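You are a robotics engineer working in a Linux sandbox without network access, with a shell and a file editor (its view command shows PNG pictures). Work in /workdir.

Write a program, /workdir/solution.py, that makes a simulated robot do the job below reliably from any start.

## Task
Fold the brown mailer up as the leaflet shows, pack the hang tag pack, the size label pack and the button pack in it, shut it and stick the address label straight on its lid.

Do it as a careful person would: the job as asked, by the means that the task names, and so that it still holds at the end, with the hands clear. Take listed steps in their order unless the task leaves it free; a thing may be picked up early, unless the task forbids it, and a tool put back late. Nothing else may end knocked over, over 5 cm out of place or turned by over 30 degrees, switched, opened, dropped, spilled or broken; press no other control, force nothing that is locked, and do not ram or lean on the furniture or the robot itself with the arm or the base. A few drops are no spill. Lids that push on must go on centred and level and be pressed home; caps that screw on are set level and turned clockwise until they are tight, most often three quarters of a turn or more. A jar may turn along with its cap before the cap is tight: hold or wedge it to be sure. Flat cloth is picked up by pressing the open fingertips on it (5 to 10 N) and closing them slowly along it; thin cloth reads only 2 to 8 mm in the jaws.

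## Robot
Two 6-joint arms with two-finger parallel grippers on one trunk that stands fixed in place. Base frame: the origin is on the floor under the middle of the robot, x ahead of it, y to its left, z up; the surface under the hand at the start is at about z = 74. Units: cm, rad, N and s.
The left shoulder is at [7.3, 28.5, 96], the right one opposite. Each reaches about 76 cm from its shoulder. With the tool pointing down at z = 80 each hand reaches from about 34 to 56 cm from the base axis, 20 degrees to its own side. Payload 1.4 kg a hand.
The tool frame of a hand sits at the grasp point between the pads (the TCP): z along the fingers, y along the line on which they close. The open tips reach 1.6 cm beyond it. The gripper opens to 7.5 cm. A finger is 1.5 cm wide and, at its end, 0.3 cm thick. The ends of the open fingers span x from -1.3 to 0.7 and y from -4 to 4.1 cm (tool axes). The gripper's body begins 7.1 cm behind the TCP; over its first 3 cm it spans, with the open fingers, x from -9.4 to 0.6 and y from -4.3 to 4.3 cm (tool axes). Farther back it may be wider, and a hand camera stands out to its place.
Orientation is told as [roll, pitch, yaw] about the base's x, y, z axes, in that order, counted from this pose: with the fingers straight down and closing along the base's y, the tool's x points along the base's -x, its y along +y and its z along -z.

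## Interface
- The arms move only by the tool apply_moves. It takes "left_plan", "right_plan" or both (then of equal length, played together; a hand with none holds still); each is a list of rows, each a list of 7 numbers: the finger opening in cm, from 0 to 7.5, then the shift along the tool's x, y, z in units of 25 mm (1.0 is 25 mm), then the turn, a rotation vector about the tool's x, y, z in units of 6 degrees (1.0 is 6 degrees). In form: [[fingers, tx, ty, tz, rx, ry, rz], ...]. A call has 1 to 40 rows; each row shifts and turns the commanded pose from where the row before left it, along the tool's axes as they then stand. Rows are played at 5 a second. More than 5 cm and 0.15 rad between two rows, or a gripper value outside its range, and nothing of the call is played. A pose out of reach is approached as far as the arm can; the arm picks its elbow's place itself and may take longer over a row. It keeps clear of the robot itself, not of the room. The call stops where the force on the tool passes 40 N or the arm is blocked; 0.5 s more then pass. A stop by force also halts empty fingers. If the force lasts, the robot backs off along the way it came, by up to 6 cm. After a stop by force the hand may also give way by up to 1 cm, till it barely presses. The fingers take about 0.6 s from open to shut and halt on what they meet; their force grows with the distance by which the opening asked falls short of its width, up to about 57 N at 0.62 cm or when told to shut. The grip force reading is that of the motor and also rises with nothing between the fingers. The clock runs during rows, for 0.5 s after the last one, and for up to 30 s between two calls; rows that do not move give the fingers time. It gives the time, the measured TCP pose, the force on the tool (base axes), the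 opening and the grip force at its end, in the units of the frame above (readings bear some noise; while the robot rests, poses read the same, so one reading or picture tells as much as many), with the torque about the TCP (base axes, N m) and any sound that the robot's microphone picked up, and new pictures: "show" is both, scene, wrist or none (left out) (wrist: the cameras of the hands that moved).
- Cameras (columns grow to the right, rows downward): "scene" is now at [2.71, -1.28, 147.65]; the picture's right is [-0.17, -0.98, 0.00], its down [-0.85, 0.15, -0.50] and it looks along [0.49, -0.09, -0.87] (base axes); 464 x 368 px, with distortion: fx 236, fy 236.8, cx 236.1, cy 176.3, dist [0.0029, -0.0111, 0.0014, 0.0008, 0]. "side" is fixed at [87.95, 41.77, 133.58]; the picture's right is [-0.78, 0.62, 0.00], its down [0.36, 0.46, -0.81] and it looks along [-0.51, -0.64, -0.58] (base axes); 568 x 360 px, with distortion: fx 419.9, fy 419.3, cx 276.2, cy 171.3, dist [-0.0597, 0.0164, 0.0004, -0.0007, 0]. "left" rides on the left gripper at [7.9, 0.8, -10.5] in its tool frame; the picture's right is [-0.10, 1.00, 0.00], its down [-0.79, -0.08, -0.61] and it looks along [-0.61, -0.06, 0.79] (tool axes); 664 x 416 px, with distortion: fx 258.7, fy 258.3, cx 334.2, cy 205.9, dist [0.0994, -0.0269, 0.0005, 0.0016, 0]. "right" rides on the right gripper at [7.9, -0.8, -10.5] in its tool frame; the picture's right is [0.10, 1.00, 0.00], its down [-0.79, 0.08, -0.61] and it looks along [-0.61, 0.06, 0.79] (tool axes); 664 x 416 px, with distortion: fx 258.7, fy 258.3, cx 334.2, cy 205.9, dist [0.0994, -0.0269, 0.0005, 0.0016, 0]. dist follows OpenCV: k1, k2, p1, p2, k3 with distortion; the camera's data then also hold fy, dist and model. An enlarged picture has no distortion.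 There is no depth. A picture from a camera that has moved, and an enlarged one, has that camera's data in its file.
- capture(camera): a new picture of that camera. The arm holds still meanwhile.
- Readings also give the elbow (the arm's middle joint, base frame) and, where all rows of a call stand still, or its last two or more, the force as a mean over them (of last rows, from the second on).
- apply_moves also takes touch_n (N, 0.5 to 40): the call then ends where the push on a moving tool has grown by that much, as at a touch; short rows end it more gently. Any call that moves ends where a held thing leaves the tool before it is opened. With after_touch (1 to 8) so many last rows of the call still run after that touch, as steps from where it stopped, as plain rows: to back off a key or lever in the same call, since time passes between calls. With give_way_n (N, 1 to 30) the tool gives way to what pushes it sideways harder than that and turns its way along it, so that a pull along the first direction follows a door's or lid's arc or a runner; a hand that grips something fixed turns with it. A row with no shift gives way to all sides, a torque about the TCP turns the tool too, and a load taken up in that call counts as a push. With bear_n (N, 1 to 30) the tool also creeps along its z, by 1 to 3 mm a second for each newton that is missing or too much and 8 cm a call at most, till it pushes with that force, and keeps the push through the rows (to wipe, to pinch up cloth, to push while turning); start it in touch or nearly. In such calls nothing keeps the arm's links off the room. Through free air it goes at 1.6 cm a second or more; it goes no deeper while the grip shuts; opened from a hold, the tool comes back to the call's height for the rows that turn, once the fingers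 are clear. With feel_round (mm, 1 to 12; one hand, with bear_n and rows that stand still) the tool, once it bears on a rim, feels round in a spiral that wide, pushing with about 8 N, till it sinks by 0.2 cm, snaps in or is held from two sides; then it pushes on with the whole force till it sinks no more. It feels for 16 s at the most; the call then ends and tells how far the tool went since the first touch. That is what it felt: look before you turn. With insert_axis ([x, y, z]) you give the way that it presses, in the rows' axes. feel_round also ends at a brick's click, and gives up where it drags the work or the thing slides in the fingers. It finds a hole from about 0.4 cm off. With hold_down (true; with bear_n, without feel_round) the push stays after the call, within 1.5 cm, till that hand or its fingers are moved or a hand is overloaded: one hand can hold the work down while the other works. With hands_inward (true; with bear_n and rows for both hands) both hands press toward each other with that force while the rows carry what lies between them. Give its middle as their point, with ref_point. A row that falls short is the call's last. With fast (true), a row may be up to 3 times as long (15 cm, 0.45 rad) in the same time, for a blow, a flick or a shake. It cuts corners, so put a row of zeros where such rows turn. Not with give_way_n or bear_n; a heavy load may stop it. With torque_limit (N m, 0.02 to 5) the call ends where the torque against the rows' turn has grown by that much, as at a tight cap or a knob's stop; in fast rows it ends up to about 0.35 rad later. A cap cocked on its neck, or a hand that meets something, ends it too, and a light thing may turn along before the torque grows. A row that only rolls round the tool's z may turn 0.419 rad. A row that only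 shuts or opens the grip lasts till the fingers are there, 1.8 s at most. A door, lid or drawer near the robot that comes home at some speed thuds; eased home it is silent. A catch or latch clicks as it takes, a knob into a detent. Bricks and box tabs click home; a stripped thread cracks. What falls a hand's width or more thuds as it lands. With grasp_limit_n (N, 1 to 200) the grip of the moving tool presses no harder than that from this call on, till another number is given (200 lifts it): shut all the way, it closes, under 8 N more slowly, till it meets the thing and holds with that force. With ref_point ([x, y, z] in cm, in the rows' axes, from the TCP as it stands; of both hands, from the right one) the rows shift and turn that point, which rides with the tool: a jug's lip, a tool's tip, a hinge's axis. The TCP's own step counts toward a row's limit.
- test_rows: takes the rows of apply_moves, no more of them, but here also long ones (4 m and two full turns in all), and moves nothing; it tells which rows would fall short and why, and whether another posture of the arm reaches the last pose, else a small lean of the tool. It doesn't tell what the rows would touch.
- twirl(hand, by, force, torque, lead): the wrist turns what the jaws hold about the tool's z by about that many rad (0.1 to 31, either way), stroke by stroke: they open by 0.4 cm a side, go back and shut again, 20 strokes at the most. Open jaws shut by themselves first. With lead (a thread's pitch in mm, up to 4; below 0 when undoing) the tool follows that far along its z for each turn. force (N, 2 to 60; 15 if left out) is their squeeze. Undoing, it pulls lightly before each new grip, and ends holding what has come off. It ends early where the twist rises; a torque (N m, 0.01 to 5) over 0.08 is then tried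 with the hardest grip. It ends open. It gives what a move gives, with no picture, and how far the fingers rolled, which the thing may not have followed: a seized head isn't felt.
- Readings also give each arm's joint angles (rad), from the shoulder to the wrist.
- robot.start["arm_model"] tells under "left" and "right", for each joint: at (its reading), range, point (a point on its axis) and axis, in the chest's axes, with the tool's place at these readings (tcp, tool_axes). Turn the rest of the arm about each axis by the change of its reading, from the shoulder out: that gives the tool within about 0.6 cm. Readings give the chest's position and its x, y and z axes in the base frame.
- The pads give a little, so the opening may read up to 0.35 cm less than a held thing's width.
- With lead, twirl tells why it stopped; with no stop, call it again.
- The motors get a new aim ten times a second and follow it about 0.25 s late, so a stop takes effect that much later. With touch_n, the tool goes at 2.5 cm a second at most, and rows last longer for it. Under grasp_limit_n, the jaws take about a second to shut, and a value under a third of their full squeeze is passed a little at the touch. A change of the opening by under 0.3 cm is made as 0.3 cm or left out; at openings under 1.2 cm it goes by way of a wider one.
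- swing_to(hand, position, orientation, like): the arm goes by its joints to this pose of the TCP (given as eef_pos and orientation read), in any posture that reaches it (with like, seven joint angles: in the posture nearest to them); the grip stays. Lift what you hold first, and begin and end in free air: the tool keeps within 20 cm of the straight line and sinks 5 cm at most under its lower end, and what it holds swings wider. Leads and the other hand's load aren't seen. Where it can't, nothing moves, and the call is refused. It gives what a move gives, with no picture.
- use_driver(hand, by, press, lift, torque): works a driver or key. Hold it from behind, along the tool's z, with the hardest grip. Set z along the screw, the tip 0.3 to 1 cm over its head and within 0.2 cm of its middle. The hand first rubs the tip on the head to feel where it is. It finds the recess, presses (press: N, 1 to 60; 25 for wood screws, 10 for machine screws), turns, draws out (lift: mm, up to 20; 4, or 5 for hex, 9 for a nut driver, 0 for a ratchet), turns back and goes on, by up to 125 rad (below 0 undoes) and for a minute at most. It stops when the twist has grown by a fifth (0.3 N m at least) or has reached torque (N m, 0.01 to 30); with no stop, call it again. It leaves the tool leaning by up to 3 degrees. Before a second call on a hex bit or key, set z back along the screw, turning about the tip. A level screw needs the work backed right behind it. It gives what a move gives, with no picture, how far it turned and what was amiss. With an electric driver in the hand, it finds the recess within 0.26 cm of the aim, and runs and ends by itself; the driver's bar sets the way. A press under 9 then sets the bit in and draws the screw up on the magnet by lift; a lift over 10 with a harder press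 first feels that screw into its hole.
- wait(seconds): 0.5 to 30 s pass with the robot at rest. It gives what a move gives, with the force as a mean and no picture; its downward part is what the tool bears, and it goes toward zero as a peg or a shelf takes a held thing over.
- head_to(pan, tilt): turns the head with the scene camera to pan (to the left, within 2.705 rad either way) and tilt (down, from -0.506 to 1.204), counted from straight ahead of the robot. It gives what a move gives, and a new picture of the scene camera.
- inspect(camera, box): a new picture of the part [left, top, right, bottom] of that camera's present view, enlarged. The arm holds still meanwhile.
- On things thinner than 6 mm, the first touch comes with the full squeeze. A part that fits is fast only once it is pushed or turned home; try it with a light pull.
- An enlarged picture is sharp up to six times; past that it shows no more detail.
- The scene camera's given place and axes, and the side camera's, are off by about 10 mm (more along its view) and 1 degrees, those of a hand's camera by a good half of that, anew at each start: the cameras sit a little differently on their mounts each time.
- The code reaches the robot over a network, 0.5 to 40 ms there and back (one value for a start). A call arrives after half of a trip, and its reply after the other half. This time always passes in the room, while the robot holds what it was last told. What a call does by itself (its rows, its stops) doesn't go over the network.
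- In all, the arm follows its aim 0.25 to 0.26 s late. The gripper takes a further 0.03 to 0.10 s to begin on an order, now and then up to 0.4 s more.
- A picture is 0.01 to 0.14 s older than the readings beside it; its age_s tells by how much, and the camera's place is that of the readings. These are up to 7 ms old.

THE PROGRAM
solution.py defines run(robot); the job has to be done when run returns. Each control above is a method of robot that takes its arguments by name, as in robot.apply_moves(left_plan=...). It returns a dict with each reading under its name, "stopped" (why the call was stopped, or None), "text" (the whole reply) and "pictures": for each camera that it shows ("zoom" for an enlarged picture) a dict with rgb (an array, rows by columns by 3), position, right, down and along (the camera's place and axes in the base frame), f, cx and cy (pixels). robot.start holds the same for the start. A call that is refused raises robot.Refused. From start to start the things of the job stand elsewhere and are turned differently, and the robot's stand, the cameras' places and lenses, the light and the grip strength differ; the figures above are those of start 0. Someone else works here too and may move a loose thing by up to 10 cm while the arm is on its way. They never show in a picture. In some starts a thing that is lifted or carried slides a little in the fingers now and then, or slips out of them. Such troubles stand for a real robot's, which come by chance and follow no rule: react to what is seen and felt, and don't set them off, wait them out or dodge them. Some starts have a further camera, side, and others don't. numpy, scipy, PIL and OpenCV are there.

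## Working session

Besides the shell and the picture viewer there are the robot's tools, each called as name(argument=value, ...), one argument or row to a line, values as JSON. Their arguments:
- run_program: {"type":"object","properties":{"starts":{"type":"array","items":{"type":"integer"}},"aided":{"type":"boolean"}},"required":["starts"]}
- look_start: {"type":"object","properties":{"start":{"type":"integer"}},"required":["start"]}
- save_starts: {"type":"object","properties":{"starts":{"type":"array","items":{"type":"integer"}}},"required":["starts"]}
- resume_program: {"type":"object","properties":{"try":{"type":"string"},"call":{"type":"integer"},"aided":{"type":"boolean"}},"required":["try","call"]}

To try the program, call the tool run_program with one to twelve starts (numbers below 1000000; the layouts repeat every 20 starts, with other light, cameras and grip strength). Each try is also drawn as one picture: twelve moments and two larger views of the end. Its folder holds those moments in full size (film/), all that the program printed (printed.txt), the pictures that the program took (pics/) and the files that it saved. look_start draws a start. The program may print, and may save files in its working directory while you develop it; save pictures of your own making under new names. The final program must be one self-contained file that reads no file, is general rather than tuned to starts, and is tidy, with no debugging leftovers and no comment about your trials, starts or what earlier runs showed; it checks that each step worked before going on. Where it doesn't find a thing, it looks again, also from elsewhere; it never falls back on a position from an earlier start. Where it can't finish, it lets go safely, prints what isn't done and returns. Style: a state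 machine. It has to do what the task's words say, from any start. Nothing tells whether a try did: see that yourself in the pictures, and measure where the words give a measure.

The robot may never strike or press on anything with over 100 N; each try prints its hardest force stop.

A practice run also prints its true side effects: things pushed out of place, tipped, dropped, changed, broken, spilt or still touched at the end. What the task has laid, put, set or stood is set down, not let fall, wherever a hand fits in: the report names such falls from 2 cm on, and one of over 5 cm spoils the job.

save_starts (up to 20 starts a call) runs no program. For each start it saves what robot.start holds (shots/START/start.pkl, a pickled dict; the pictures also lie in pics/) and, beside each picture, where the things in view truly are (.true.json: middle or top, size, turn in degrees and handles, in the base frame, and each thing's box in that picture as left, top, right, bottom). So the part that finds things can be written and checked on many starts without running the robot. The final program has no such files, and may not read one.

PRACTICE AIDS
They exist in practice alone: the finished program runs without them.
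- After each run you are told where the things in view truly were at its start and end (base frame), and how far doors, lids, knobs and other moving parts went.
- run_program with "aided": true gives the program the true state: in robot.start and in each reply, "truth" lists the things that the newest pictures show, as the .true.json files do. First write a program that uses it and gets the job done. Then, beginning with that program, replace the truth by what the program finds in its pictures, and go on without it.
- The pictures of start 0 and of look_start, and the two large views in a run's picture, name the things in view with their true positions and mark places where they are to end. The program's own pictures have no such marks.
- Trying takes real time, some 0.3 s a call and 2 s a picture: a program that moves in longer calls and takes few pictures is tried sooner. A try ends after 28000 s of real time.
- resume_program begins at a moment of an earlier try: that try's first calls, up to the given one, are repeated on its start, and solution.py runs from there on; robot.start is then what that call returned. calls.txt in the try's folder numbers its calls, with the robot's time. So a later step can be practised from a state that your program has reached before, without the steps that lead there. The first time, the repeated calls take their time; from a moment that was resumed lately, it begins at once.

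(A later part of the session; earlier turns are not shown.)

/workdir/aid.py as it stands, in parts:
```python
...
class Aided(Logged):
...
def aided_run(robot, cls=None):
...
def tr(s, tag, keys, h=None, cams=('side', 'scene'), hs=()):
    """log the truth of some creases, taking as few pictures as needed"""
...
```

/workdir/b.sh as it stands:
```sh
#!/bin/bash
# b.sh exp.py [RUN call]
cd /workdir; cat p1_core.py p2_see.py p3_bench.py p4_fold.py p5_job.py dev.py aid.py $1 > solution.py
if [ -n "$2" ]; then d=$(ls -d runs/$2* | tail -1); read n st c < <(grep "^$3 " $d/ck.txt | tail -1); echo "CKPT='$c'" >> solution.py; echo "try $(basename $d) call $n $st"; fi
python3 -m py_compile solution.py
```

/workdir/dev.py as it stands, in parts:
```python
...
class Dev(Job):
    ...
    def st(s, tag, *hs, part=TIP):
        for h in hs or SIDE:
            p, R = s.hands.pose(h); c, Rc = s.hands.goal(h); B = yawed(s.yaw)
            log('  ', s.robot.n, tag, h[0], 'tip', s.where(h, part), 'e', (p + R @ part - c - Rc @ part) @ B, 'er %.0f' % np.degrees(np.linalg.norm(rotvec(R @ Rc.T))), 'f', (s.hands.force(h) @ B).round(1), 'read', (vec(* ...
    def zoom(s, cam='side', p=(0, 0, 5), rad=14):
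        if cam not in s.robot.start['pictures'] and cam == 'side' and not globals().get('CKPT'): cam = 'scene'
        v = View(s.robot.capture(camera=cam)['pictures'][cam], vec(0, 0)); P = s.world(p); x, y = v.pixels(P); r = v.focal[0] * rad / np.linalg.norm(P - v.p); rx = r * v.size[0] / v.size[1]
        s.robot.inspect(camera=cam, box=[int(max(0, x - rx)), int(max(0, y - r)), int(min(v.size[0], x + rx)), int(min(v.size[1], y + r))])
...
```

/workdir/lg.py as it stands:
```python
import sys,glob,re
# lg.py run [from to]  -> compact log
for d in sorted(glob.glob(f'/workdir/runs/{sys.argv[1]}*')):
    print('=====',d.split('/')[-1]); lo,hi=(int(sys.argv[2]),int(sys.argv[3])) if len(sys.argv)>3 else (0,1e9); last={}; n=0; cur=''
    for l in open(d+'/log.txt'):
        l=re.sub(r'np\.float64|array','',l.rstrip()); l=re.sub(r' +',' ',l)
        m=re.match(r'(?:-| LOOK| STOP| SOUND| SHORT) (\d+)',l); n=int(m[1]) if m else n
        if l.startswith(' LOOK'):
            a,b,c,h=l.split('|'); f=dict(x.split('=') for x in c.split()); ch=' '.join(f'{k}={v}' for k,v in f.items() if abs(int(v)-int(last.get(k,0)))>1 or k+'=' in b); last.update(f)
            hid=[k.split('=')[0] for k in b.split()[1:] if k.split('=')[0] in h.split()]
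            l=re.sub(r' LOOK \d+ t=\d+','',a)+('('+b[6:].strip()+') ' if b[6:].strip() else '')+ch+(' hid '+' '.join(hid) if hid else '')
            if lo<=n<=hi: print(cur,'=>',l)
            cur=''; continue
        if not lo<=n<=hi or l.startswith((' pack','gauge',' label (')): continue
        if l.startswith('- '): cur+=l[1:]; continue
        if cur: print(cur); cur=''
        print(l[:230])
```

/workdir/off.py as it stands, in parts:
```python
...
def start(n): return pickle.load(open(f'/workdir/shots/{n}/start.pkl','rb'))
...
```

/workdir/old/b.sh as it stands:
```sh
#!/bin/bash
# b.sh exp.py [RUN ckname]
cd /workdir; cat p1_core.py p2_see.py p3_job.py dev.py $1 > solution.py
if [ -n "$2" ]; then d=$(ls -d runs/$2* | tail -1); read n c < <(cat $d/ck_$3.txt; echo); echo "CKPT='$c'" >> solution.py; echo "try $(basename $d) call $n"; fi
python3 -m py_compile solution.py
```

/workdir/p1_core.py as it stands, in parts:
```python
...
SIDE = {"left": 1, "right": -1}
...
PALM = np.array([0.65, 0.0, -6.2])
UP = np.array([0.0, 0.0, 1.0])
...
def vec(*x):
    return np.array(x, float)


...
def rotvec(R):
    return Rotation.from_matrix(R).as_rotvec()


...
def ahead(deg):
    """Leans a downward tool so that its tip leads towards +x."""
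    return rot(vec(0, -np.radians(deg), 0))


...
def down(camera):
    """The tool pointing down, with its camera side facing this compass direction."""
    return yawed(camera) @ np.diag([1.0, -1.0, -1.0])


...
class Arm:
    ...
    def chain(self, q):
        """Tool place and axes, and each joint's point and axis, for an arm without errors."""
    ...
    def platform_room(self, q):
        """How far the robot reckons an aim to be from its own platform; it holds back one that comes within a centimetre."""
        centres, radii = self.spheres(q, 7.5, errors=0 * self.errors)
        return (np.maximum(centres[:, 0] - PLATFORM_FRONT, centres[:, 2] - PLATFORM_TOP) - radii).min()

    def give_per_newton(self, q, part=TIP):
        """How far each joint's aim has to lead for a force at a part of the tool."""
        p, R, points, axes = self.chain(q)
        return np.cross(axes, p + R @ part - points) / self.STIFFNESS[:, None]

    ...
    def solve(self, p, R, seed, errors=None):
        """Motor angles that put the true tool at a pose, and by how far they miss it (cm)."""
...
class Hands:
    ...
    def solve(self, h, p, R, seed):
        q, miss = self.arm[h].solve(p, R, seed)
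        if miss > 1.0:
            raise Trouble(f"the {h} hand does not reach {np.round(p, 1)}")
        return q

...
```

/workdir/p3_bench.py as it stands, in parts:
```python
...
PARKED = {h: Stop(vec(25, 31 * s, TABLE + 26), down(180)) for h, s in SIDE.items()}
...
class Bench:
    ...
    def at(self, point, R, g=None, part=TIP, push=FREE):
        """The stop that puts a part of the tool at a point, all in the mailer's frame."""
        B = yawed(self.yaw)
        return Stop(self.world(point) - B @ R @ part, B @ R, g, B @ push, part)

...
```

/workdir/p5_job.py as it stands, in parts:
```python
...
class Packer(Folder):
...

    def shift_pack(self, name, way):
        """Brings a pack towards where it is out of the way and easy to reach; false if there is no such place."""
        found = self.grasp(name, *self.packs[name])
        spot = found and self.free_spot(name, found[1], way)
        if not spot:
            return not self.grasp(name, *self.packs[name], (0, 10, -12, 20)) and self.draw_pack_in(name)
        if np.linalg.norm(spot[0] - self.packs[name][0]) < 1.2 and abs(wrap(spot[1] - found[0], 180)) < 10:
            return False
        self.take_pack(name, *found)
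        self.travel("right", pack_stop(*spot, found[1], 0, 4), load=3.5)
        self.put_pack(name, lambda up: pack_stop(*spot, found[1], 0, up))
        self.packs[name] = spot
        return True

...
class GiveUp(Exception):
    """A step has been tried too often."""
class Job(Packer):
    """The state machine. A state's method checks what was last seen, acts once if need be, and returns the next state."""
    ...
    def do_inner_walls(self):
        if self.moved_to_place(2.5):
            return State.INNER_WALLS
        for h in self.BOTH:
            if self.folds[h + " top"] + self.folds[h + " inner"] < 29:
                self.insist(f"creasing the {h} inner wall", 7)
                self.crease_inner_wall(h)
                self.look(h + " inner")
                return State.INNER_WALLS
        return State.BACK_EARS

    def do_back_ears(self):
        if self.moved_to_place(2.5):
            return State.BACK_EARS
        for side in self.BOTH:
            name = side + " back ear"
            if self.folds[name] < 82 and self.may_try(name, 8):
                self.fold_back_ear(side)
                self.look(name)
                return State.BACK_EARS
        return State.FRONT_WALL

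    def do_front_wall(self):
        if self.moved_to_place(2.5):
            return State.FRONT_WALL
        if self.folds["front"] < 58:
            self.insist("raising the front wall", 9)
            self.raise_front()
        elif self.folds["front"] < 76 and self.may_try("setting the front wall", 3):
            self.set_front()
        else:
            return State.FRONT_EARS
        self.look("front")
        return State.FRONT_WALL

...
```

```bash
cd /workdir; python3 lg.py 097 | grep -v "^cal\|^label in" | sed -e 's/crease_inner_wall/ciw/; s/fold_back_ear/fbe/; s/raise_front/rf/; s/shift_pack/shp/g; s/take_pack[^=]*//; s/the commanded pose.*//; s/(the readings.*//; s/would fall short//; s/the force on the tool passed its limit at//' | cut -c1-135 | awk '/^=====/{print;next} /ciw|fbe|rf /{printf "%s |", $0; next} {print}' | sed -e 's/ \[[^]]*\] -\?[0-9]* / /g; s/=> //g; s/  */ /g' | cut -c1-900
```

```text
===== 097_start0
 114 slide_blank 
 138 slide_blank 
 162 ciw right (ri=23) ri=21 | 182 ciw right (ri=36) ri=36 | 202 ciw left (li=23) li=23 | 222 ciw left (li=35) li=35 | 242 fbe right (rbe=20) rbe=2 | 262 fbe right (rbe=22) rbe=17 | 282 fbe right (rbe=31) rbe=33 | 302 fbe right (rbe=80) rbe=65 | 320 fbe right (rbe=91) rbe=82 | 338 fbe left (lbe=21) lbe=17 | 358 fbe right (rbe=91) rbe=85 | 376 fbe left (lbe=30) lbe=34 | 396 fbe left (lbe=81) lbe=70 | 414 fbe left (lbe=91) lbe=84 | 432 rf
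 SHORT 436 move stroke right hand : r6 (r6: the arm would meet the robot's body; short by 0.6 cm and 0.017 rad; no clear posture reache
 (front=20) hid front
 453 rf (front=33) hid front | 474 rf (front=77) hid front | 493 fold_front_ear right (rfe=86) 
 523 fold_front_ear right (rfe=86) 
 553 fold_front_ear right (rfe=86) 
 583 fold_front_ear right (rfe=86) 
PRINT Gave up folding the right front ear. Not done: folding the front ears; creasing the outer walls; locking the side walls; packing 
END FRONT_EARS 613 618.9
===== 097_start12
 114 shp size label pack 114 
 180 ciw right (ri=23) ri=15 | 200 ciw right (ri=32) ri=36 | 220 ciw left (li=23) li=7 | 240 ciw left (li=25) li=23 | 260 ciw left (li=76) li=59 | 280 fbe right (rbe=20) rbe=15 | 300 fbe right (rbe=29) rbe=30 | 320 fbe right (rbe=82) rbe=68 | 340 fbe right (rbe=91) rbe=84 | 358 fbe left (lbe=21) lbe=10 | 378 fbe left (lbe=26) lbe=30 | 398 fbe left (lbe=39) lbe=59 | 418 fbe left (lbe=91) lbe=82 | 436 fbe left (lbe=91) lbe=86 | 454 rf (front=17) | 474 shp hang tag pack 474 
 522 rf (front=20) hid front | 543 slide_blank 
 567 rf (front=30) hid front | 588 rf (front=77) hid front | 609 fold_front_ear right (rfe=86) 
 639 fold_front_ear right (rfe=86) 
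 669 fold_front_ear right (rfe=86) 
 699 fold_front_ear right (rfe=86) 
PRINT Gave up folding the right front ear. Not done: folding the front ears; creasing the outer walls; locking the side walls; packing 
END FRONT_EARS 729 741.2
===== 097_start14
 114 slide_blank 
 138 slide_blank 
 162 ciw right (ri=23) ri=14 | 182 ciw right (ri=31) ri=32 | 202 ciw left (li=23) li=20 | 222 ciw left (li=33) li=33 | 242 fbe right (rbe=20) rbe=14 | 262 fbe right (rbe=29) rbe=31 | 282 fbe right (rbe=80) rbe=63 | 300 fbe right (rbe=91) rbe=84 | 318 fbe left (lbe=20) lbe=19 | 338 fbe left (lbe=32) lbe=37 | 358 fbe left (lbe=81) lbe=71 | 376 fbe left (lbe=91) lbe=85 | 394 rf (front=17) hid front | 415 rf (front=28) front=39 | 435 rf (front=79) front=67 | 453 set_front
 STOP 463 stopped in row 16 (left hand): 40 N 
PRINT While raising the front wall: stopped in row 16 (left hand): 40 N 
 463 recover (base=0 front=67 back=0 lid=0) front=72 hid back lid
 490 slide_blank 
 514 set_front
 STOP 524 stopped in row 14 (left hand): 40 N 
PRINT While raising the front wall: stopped in row 14 (left hand): 40 N 
 524 recover (base=0 front=71 back=0 lid=0) front=73 hid back lid
 551 slide_blank 
 575 set_front
 STOP 585 stopped in row 21 (left hand): 40 N 
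PRINT While raising the front wall: stopped in row 21 (left hand): 40 N 
 585 recover (base=0 front=72 back=0 lid=0) lfe=-5 rfe=-5 front=79 hid back lid
 612 slide_blank 
 636 fold_front_ear right (rfe=86) rfe=84
 666 fold_front_ear left (lfe=86) lfe=84
 694 slide_blank 
 718 crease_outer_wall right (ro=42 ri=30) ri=33 ro=42
 748 crease_outer_wall left (lo=42 li=30) li=33 lo=42
 778 hold_back_up 804 roll_wall right
 STOP 837 stopped in row 2 (right hand): the held thing left the tool; 
 TR 856 seated 0 ro=89.7 rt=66.2 ri=108.3 box 0 | r g=1.26 gf=0 tip=[ 3.62 -8.28 3.13] f=[ 1. -1. -14.] read=[ 0. 1. 18.]
 (back=86 ro=90 rt=85 ri=95) ri=72 rt=35 ro=51 lo=40 hid back
 876 hold_back_up 884 roll_wall right
 TR 934 seated 0 ro=92.8 rt=7.4 ri=108.8 box 0 | r g=1.42 gf=9 tip=[ 5.48 -7.47 7.14] f=[ 1. -1. -12.] read=[ 1. -0. 9.]
 (back=86 ro=90 rt=85 ri=95) ri=74 rt=22 ro=54 hid back
PRINT Gave up locking the right wall. Not done: locking the side walls; packing the packs; folding the lid's wings; shutting the lid; s
END SIDE_WALLS 954 886.1
===== 097_start2
 114 shp hang tag pack 114 
 159 ciw right (ri=23) ri=24 | 179 ciw right (ri=38) ri=41 | 199 ciw left | STOP 204 stopped in row 5 (left hand): 40 N 
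PRINT While creasing the inner walls: stopped in row 5 (left hand): 40 N 
 204 recover (base=0 front=0 back=0 lid=0) hid front back lid
 223 ciw left (li=20) li=19 | 246 ciw left (li=32) li=32 | 266 fbe right (rbe=20) rbe=23 | 286 fbe right (rbe=34) rbe=44 | 306 fbe right (rbe=84) rbe=72 | 324 fbe right (rbe=91) rbe=82 | 342 fbe right (rbe=91) rbe=86 | 360 fbe left (lbe=20) lbe=23 | 380 fbe left (lbe=34) lbe=51 | 400 fbe left (lbe=86) lbe=76 | 418 fbe left (lbe=91) lbe=84 | 436 rf
 SHORT 440 move stroke right hand : r3 (r3: the arm would meet the robot's body; short by 0.9 cm and 0.035 rad; no clear posture reache
PRINT While raising the front wall: the right hand does not reach [31.7 -4.8 76.6]
 445 recover (base=0 front=0 back=0 lid=0) hid front back lid
 465 slide_blank 
 489 rf
 SHORT 493 move stroke right hand : r4 (r4: the arm would meet the robot's body; short by 1.6 cm and 0.052 rad; no clear posture reache
 (front=74) hid front
 510 slide_blank 
 534 set_front (front=84) hid front
 559 fold_front_ear right (rfe=86) 
 589 fold_front_ear right (rfe=86) 
 619 fold_front_ear right (rfe=86) 
 649 fold_front_ear right (rfe=86) 
PRINT Gave up folding the right front ear. Not done: folding the front ears; creasing the outer walls; locking the side walls; packing 
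END FRONT_EARS 679 664.8
===== 097_start5
 114 shp hang tag pack 114 
PRINT While putting the blank in its place: the size label pack is not where it was
 139 recover (base=0 front=0 back=0 lid=0) hid back lid
 162 shp button pack 162 
 STOP 173 stopped in row 5 (right hand): the held thing left the tool; 
PRINT While putting the blank in its place: the button pack is not in the fingers
 178 recover (base=0 front=0 back=0 lid=0) hid back lid
 201 shp button pack 201 
 STOP 212 stopped in row 4 (right hand): the held thing left the tool; 
PRINT While putting the blank in its place: the button pack is not in the fingers
 217 recover (base=0 front=0 back=0 lid=0) hid back lid
 240 shp button pack 240 
 285 ciw right (ri=23) ri=6 | 305 ciw right (ri=27) ri=27 | 325 ciw right (ri=40) ri=47 | 345 ciw left (li=23) li=22 | 365 ciw left (li=37) li=37 | 385 fbe right (rbe=20) rbe=8 | 405 fbe right (rbe=25) rbe=26 | 425 fbe right (rbe=33) hid rbe | 446 slide_blank rbe=41
 470 fbe right (rbe=82) rbe=67 | 488 fbe right |PRINT While folding the back ears: the right hand does not reach [44.3 -7. 76.1]
PRINT Gave up recovering. Not done: folding the back ears; raising the front wall; folding the front ears; creasing the outer walls; lo
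END BACK_EARS 501 469.0
===== 097_start9
 114 shp size label pack 114 
 180 ciw right (ri=23) ri=23 | 200 ciw right (ri=37) ri=42 | 220 ciw left (li=23) li=16 | 240 ciw left (li=33) li=33 | 260 fbe right (rbe=20) hid rbe | 281 fbe right (rbe=33) hid rbe | 302 fbe right (rbe=81) rbe=70 | 320 fbe right (rbe=91) rbe=85 | 338 fbe left (lbe=21) lbe=7 | 358 fbe left (lbe=24) lbe=27 | 378 fbe left (lbe=79) lbe=68 | 398 fbe left (lbe=91) lbe=83 | 416 rf (front=17) | 436 slide_blank 
 460 rf (front=17) hid front | 481 rf (front=25) hid front | 502 rf (front=29) front=2 | 522 slide_blank 
 546 rf (front=19) front=2 | 566 slide_blank 
 590 rf (front=19) front=18 | 610 rf (front=25) front=28 | 630 slide_blank 
 654 rf (front=76) front=65 | 674 set_front
 STOP 684 stopped in row 14 (left hand): 40 N 
PRINT While raising the front wall: stopped in row 14 (left hand): 40 N 
 684 recover (base=0 front=65 back=0 lid=0) front=69 hid back lid
 711 shp button pack 711 ri=37 front=67
 756 set_front (front=84) rfe=-9 lfe=-9 front=80
 780 fold_front_ear right (rfe=86) rfe=84
 810 fold_front_ear left (lfe=86) lfe=84
 838 crease_outer_wall right (ro=42 ri=36) ri=37 ro=42
 868 crease_outer_wall left (lo=42 li=30) li=33 lo=40
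 898 hold_back_up 924 roll_wall right
 STOP 933 stopped in row 7 (right hand): the held thing left the tool; 
 SOUND 973 heard: click, click
 TR 976 seated 2 ro=89.6 rt=84.2 ri=96.2 box 0 | r g=1.28 gf=0 tip=[ 4.54 -8.29 3.31] f=[ 1. -1. -15.] read=[-0. 1. 17.]
 (back=86 ro=90 rt=85 ri=95) rt=83 rfe=90 ro=90 ri=96 hid back
 996 pinch_wall right 1004 roll_wall left
 STOP 1013 stopped in row 7 (left hand): the held thing left the tool; 
 STOP 1019 stopped in row 2 (left hand): the held thing left the tool; 
 TR 1058 seated 0 lo=89.8 lt=69.7 li=109.0 box 0 | l g=1.25 gf=0 tip=[2.78 7.74 1.57] f=[ 3. 1. -15.] read=[ 0. 0. 19.]
 (back=86 lo=90 lt=85 li=95) lt=40 li=74 ri=98 lo=51 hid back
 1078 pinch_wall right 1086 roll_wall left
 SOUND 1133 heard: click, click
 TR 1136 seated 2 lo=89.6 lt=81.5 li=98.3 box 0 | l g=1.28 gf=0 tip=[2.4 8.11 1.72] f=[ 3. 1. -14.] read=[-1. -1. 19.]
 (back=86 lo=90 lt=85 li=95) rt=80 lt=81 lfe=90 lo=90 li=98 rbe=90 hid back
 1163 pack hang tag pack 155.9174073169154 0 0 1163 
 1201 pack size label pack 180.9174073169154 0 1 1201 lbe=90
 1239 pack button pack 179.9174073169154 0 2 1239 
 1270 crease_wings (lid=-1 lw=62 rw=62) rw=61 lw=61 front=89 hid lid
 1301 flatten_wings (lid=-1 lw=90 rw=90) rw=93 lw=93 hid lid
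 1330 crease_tuck (lid=-1 tuck=33) tuck=37 hid lid
 1358 shut_lid (lid=91 tuck=88) tuck=88 lid=91 back=91
 1399 take_label 1409 stick_label
 hang [42.9 -7. 85.38] (([42.76, -7.07, 85.2 ]), (3.917407316915387))
 1430 rub_label 
END DONE 1446 1362.0
```

```bash
cd /workdir; python3 lg.py 097_start9 396 780 | cut -c1-110 | grep -v PRINT; python3 lg.py 097_start14 376 640 | cut -c1-110| grep -v PRINT;  python3 lg.py 097_start12 436 600 | cut -c1-110| grep -v PRINT; cat > t1.py <<'E'
from off import *
class Fake:
    class Refused(Exception): pass
    def __init__(s,n): s.start=start(n)
j=Job(Fake(9)); H=j.hands
for x in (37,40):
  for h in SIDE:
    j.centre=vec(x,-4.5,74); arm=H.arm[h]; st=j.at((4,8.3*SIDE[h],2.5),ahead(46)@down(180)); q=H.solve(h,st.p,st.R,H.solve(h,*PARKED[h][:2],H.want[h]))
    for F in (20,27,33):
        g=arm.give_per_newton(q,PALM)@(-F*UP); (p0,R0),(p1,R1)=arm.chain(q)[:2],arm.chain(q+g)[:2]; print(x,h,F,(p1-p0),'%.2f'%np.linalg.norm(rotvec(R1@R0.T)),g,'%.1f'%arm.platform_room(q+g))
E
python3 t1.py; grep -h "blocked" runs/09[3-7]*/log.txt | head -5 | cut -c1-150
```

```text
===== 097_start9
 =>  [36.6 -3. ] 2 (lbe=79) lbe=68
 398 fold_back_ear left =>  [36.6 -2.9] 2 (lbe=91) lbe=83
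 416 raise_front =>  [39.2 -2.1] 3 (front=17) 
 436 slide_blank =>  [36.1 -3.7] 2 
 460 raise_front =>  [38. -3.2] 3 (front=17)  hid front
 481 raise_front =>  [38.3 -3. ] 4 (front=25)  hid front
 502 raise_front =>  [38.8 -2.9] 5 (front=29) front=2
 522 slide_blank =>  [35.9 -3.9] 3 
 546 raise_front =>  [38.9 -3.1] 4 (front=19) front=2
 566 slide_blank =>  [36.2 -3.8] 2 
 590 raise_front =>  [38.3 -3.2] 3 (front=19) front=18
 610 raise_front =>  [39.5 -3.1] 3 (front=25) front=28
 630 slide_blank =>  [36.1 -3.8] 2 
 654 raise_front =>  [36.4 -3.8] 1 (front=76) front=65
 674 set_front
 STOP 684 stopped in row 14 (left hand): the force on the tool passed its limit at 40 N (the readings are from
 684 recover =>  [44.2 -2.6] 10 (base=0 front=65 back=0 lid=0) front=69 hid back lid
 711 shift_pack button pack 711 take_pack button pack 89.91740731691539 0 732 slide_blank =>  [35.4 -5. ] -5 r
 756 set_front =>  [35.9 -5.2] -2 (front=84) rfe=-9 lfe=-9 front=80
===== 097_start14
 =>  [36.9 -4.5] -1 (lbe=81) lbe=71
 376 fold_back_ear left =>  [37. -4.4] -1 (lbe=91) lbe=85
 394 raise_front =>  [37.3 -4.4] -1 (front=17)  hid front
 415 raise_front =>  [38.1 -4.5] -1 (front=28) front=39
 435 raise_front =>  [38. -4.5] -1 (front=79) front=67
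 453 set_front
 STOP 463 stopped in row 16 (left hand): the force on the tool passed its limit at 40 N (the readings are from
 463 recover =>  [45.4 -3.9] 9 (base=0 front=67 back=0 lid=0) front=72 hid back lid
 490 slide_blank =>  [37.4 -4.2] 2 
 514 set_front
 STOP 524 stopped in row 14 (left hand): the force on the tool passed its limit at 40 N (the readings are from
 524 recover =>  [44.3 -3.3] 12 (base=0 front=71 back=0 lid=0) front=73 hid back lid
 551 slide_blank =>  [37.2 -4.3] 2 
 575 set_front
 STOP 585 stopped in row 21 (left hand): the force on the tool passed its limit at 40 N (the readings are from
 585 recover =>  [44.1 -2.9] 17 (base=0 front=72 back=0 lid=0) lfe=-5 rfe=-5 front=79 hid back lid
 612 slide_blank =>  [37.8 -4.5] 6 
===== 097_start12
 =>  [37.5 -4.6] -0 (lbe=91) lbe=82
 436 fold_back_ear left =>  [37.5 -4.5] -0 (lbe=91) lbe=86
 454 raise_front =>  [39.8 -4.1] 1 (front=17) 
 474 shift_pack hang tag pack 474 take_pack hang tag pack 111.64095237199774 0 498 slide_blank =>  [36.2 -4.1]
 522 raise_front =>  [39. -3.7] 1 (front=20)  hid front
 543 slide_blank =>  [36.3 -4.1] 1 
 567 raise_front =>  [36.6 -4. ] 2 (front=30)  hid front
37 left 20 [-5.18  4.46 -5.96] 0.26 [ 0.    0.1   0.06  0.1  -0.04  0.  ] 3.4
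37 left 27 [-7.16  6.2  -7.61] 0.35 [ 0.    0.13  0.08  0.14 -0.06  0.  ] 1.8
37 left 33 [-8.91  7.74 -8.83] 0.43 [ 0.    0.16  0.1   0.17 -0.07  0.  ] 0.5
37 right 20 [-5.74 -3.35 -5.05] 0.26 [ 0.    0.08  0.05  0.12 -0.03  0.  ] 3.0
37 right 27 [-7.92 -4.63 -6.42] 0.35 [ 0.    0.11  0.07  0.16 -0.04  0.  ] 1.2
37 right 33 [-9.83 -5.77 -7.41] 0.42 [ 0.    0.14  0.09  0.19 -0.05  0.  ] -0.3
40 left 20 [-5.66  4.45 -6.6 ] 0.28 [ 0.    0.1   0.06  0.11 -0.04  0.  ] 6.0
40 left 27 [-7.84  6.19 -8.44] 0.37 [ 0.    0.14  0.09  0.14 -0.05  0.  ] 4.3
40 left 33 [-9.78  7.75 -9.79] 0.46 [ 0.    0.17  0.1   0.17 -0.07  0.  ] 2.8
40 right 20 [-6.2  -3.28 -5.68] 0.27 [ 0.    0.09  0.06  0.12 -0.03  0.  ] 5.6
40 right 27 [-8.57 -4.55 -7.22] 0.36 [ 0.    0.12  0.08  0.16 -0.04  0.  ] 3.7
40 right 33 [-10.67  -5.67  -8.34] 0.44 [ 0.    0.15  0.1   0.2  -0.05  0.  ] 2.1
   STOP 213 stopped in row 7 (right hand): the arm was blocked; the commanded pose is now the measured one
PRINT While folding the back ears: stopped in row 7 (right hand): the arm was blocked; the commanded pose is now the measured one
   STOP 234 stopped in row 7 (right hand): the arm was blocked (hand on something outside); the commanded pose is now the measured one
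PRINT While folding the back ears: stopped in row 7 (right hand): the arm was blocked (hand on something outside); the commanded pose is now the measu
   STOP 229 stopped in row 7 (right hand): the arm was blocked; the commanded pose is now the measured one
```

```bash
cd /workdir; ls shots/14/pics shots/9/pics | head -30 | tr '\n' ' '; cat > x.py <<'E'
TESTROWS = 0
class X(Aided):
    def set_front(s):
        mv = s.move
        def move(h, stops, **k):
            if h == 'right' and isinstance(stops, list) and len(stops) > 12:
                s.tr('held', ['front'], hs=('left', 'right')); s.zoom('scene', (0, 0, 4), 16)
                for i in range(0, 7):
                    mv(h, stops[i:i + 1], **k); s.tr(f'push{i}', ['front'], 'right', hs=('left', 'right'))
                    if i in (1, 3): s.zoom('scene', (0, 0, 4), 16)
                raise GiveUp('x')
            return mv(h, stops, **k)
        s.move = move
        Aided.set_front(s)
    def free_hands(s): pass
    def recover(s): raise GiveUp('x')
def run(robot): aided_run(robot, X)
E
./b.sh x.py 097_start14 453
```

```text
shots/14/pics: 000_left.json 000_left.png 000_left.true.json 000_right.json 000_right.png 000_right.true.json 000_scene.json 000_scene.png 000_scene.true.json 000_side.json 000_side.png 000_side.true.json  shots/9/pics: 000_left.json 000_left.png 000_left.true.json 000_right.json 000_right.png 000_right.true.json 000_scene.json 000_scene.png 000_scene.true.json 000_side.json 000_side.png 000_side.true.json try 097_start14 call 453 FRONT_WALL
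```

resume_program(
  try="097_start14",
  call=453,
  aided=true,
)

```text
start 14: the program ran to its end; ended at 448 s after 26 calls; force stops 0; side effects: parcel is still touched; parcel front is still touched; picture: runs/098_start14/film.png
truly, at the start (base frame, cm): brown mailer middle [41.5, -3.3, 74.1], turned -79.0 degrees; hang tag pack middle [57.6, -28.7, 74.8], turned -165.0 degrees; brown mailer inside top [41.9, -3.2, 74.3], turned -79.0 degrees; size label pack middle [74.4, -24.7, 74.8], turned 171.0 degrees; button pack middle [37.8, -33.5, 74.8], turned 111.0 degrees; address label middle [54.2, 25.5, 81.5], turned -53.0 degrees; brown mailer left front ear middle [30.9, 5.8, 74.1], turned to -0.0 degrees (shut 90.0, open 0.0); brown mailer right front ear middle [35.2, -15.8, 74.1], turned to -0.0 degrees (shut 90.0, open 0.0); brown mailer right wall top middle [44.6, -18.5, 74.1], turned to 0.0 degrees (shut 90.0, open 0.0); brown mailer right outer wall middle [43.9, -15.1, 74.1], turned to -0.0 degrees (shut 90.0, open 0.0); brown mailer right inner wall middle [45.3, -21.9, 74.1], turned to 0.0 degrees (shut 90.0, open 0.0); brown mailer left outer wall middle [39.2, 8.4, 74.1], turned to -0.0 degrees (shut 90.0, open 0.0); brown mailer front wall middle [33.0, -5.0, 74.1], turned to 0.0 degrees (shut 90.0, open 0.0); brown mailer left wall top middle [38.5, 11.9, 74.1], turned to 0.0 degrees (shut 90.0, open 0.0); brown mailer left inner wall middle [37.8, 15.2, 74.1], turned to 0.0 degrees (shut 90.0, open 0.0); brown mailer right back ear middle [52.2, -12.4, 74.1], turned to 0.0 degrees (shut 90.0, open 0.0)
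truly, at the end (base frame, cm): brown mailer middle [38.5, -4.6, 74.1], turned -91.0 degrees; hang tag pack middle [57.6, -28.7, 74.8], turned -165.0 degrees; brown mailer inside top [38.9, -4.6, 74.3], turned -91.0 degrees; size label pack middle [74.4, -24.7, 74.8], turned 171.0 degrees; button pack middle [37.8, -33.5, 74.8], turned 111.0 degrees; address label middle [54.2, 25.5, 81.5], turned -53.0 degrees; brown mailer front wall middle [35.0, -4.5, 76.4], turned to 134.9 degrees (shut 90.0, open 0.0); brown mailer left back ear middle [47.3, 4.0, 76.6], turned to 85.0 degrees (shut 90.0, open 0.0); brown mailer left outer wall middle [38.7, 7.4, 74.2], turned to 0.1 degrees (shut 90.0, open 0.0); brown mailer right front ear middle [34.7, -15.5, 76.3], turned to -0.9 degrees (shut 90.0, open 0.0); brown mailer left front ear middle [35.1, 6.5, 76.3], turned to -0.9 degrees (shut 90.0, open 0.0); brown mailer back wall middle [47.3, -4.7, 74.1], turned to 0.0 degrees (shut 90.0, open 0.0); brown mailer right outer wall middle [38.3, -16.6, 74.2], turned to 0.1 degrees (shut 90.0, open 0.0); brown mailer left wall top middle [38.7, 10.9, 74.2], turned to -0.0 degrees (shut 90.0, open 0.0); brown mailer right back ear middle [47.0, -13.5, 76.6], turned to 83.5 degrees (shut 90.0, open 0.0); brown mailer left inner wall middle [38.8, 13.9, 75.8], turned to 31.0 degrees (shut 90.0, open 0.0)
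truly, parts that move: brown mailer left front ear turns from 90 (shut) to 0 (open) degrees: -0 at the start, -0.9 to -0 on the way, -0.9 at the end; brown mailer right front ear turns from 90 (shut) to 0 (open) degrees: -0 at the start, -0.9 to 0.1 on the way, -0.9 at the end; brown mailer right wall top turns from 90 (shut) to 0 (open) degrees: 0 at the start, -0.5 to 4.5 on the way, -0.3 at the end; brown mailer right outer wall turns from 90 (shut) to 0 (open) degrees: -0 at the start, -0.1 to 0.9 on the way, 0.1 at the end; brown mailer right inner wall turns from 90 (shut) to 0 (open) degrees: 0 at the start, 0 to 68 on the way, 30.8 at the end; brown mailer left outer wall turns from 90 (shut) to 0 (open) degrees: -0 at the start, -0.1 to 0.3 on the way, 0.1 at the end; brown mailer front wall turns from 90 (shut) to 0 (open) degrees: 0 at the start, 0 to 134.9 on the way, 134.9 at the end; brown mailer left wall top turns from 90 (shut) to 0 (open) degrees: 0 at the start, -1.1 to 0.6 on the way, -0 at the end
```

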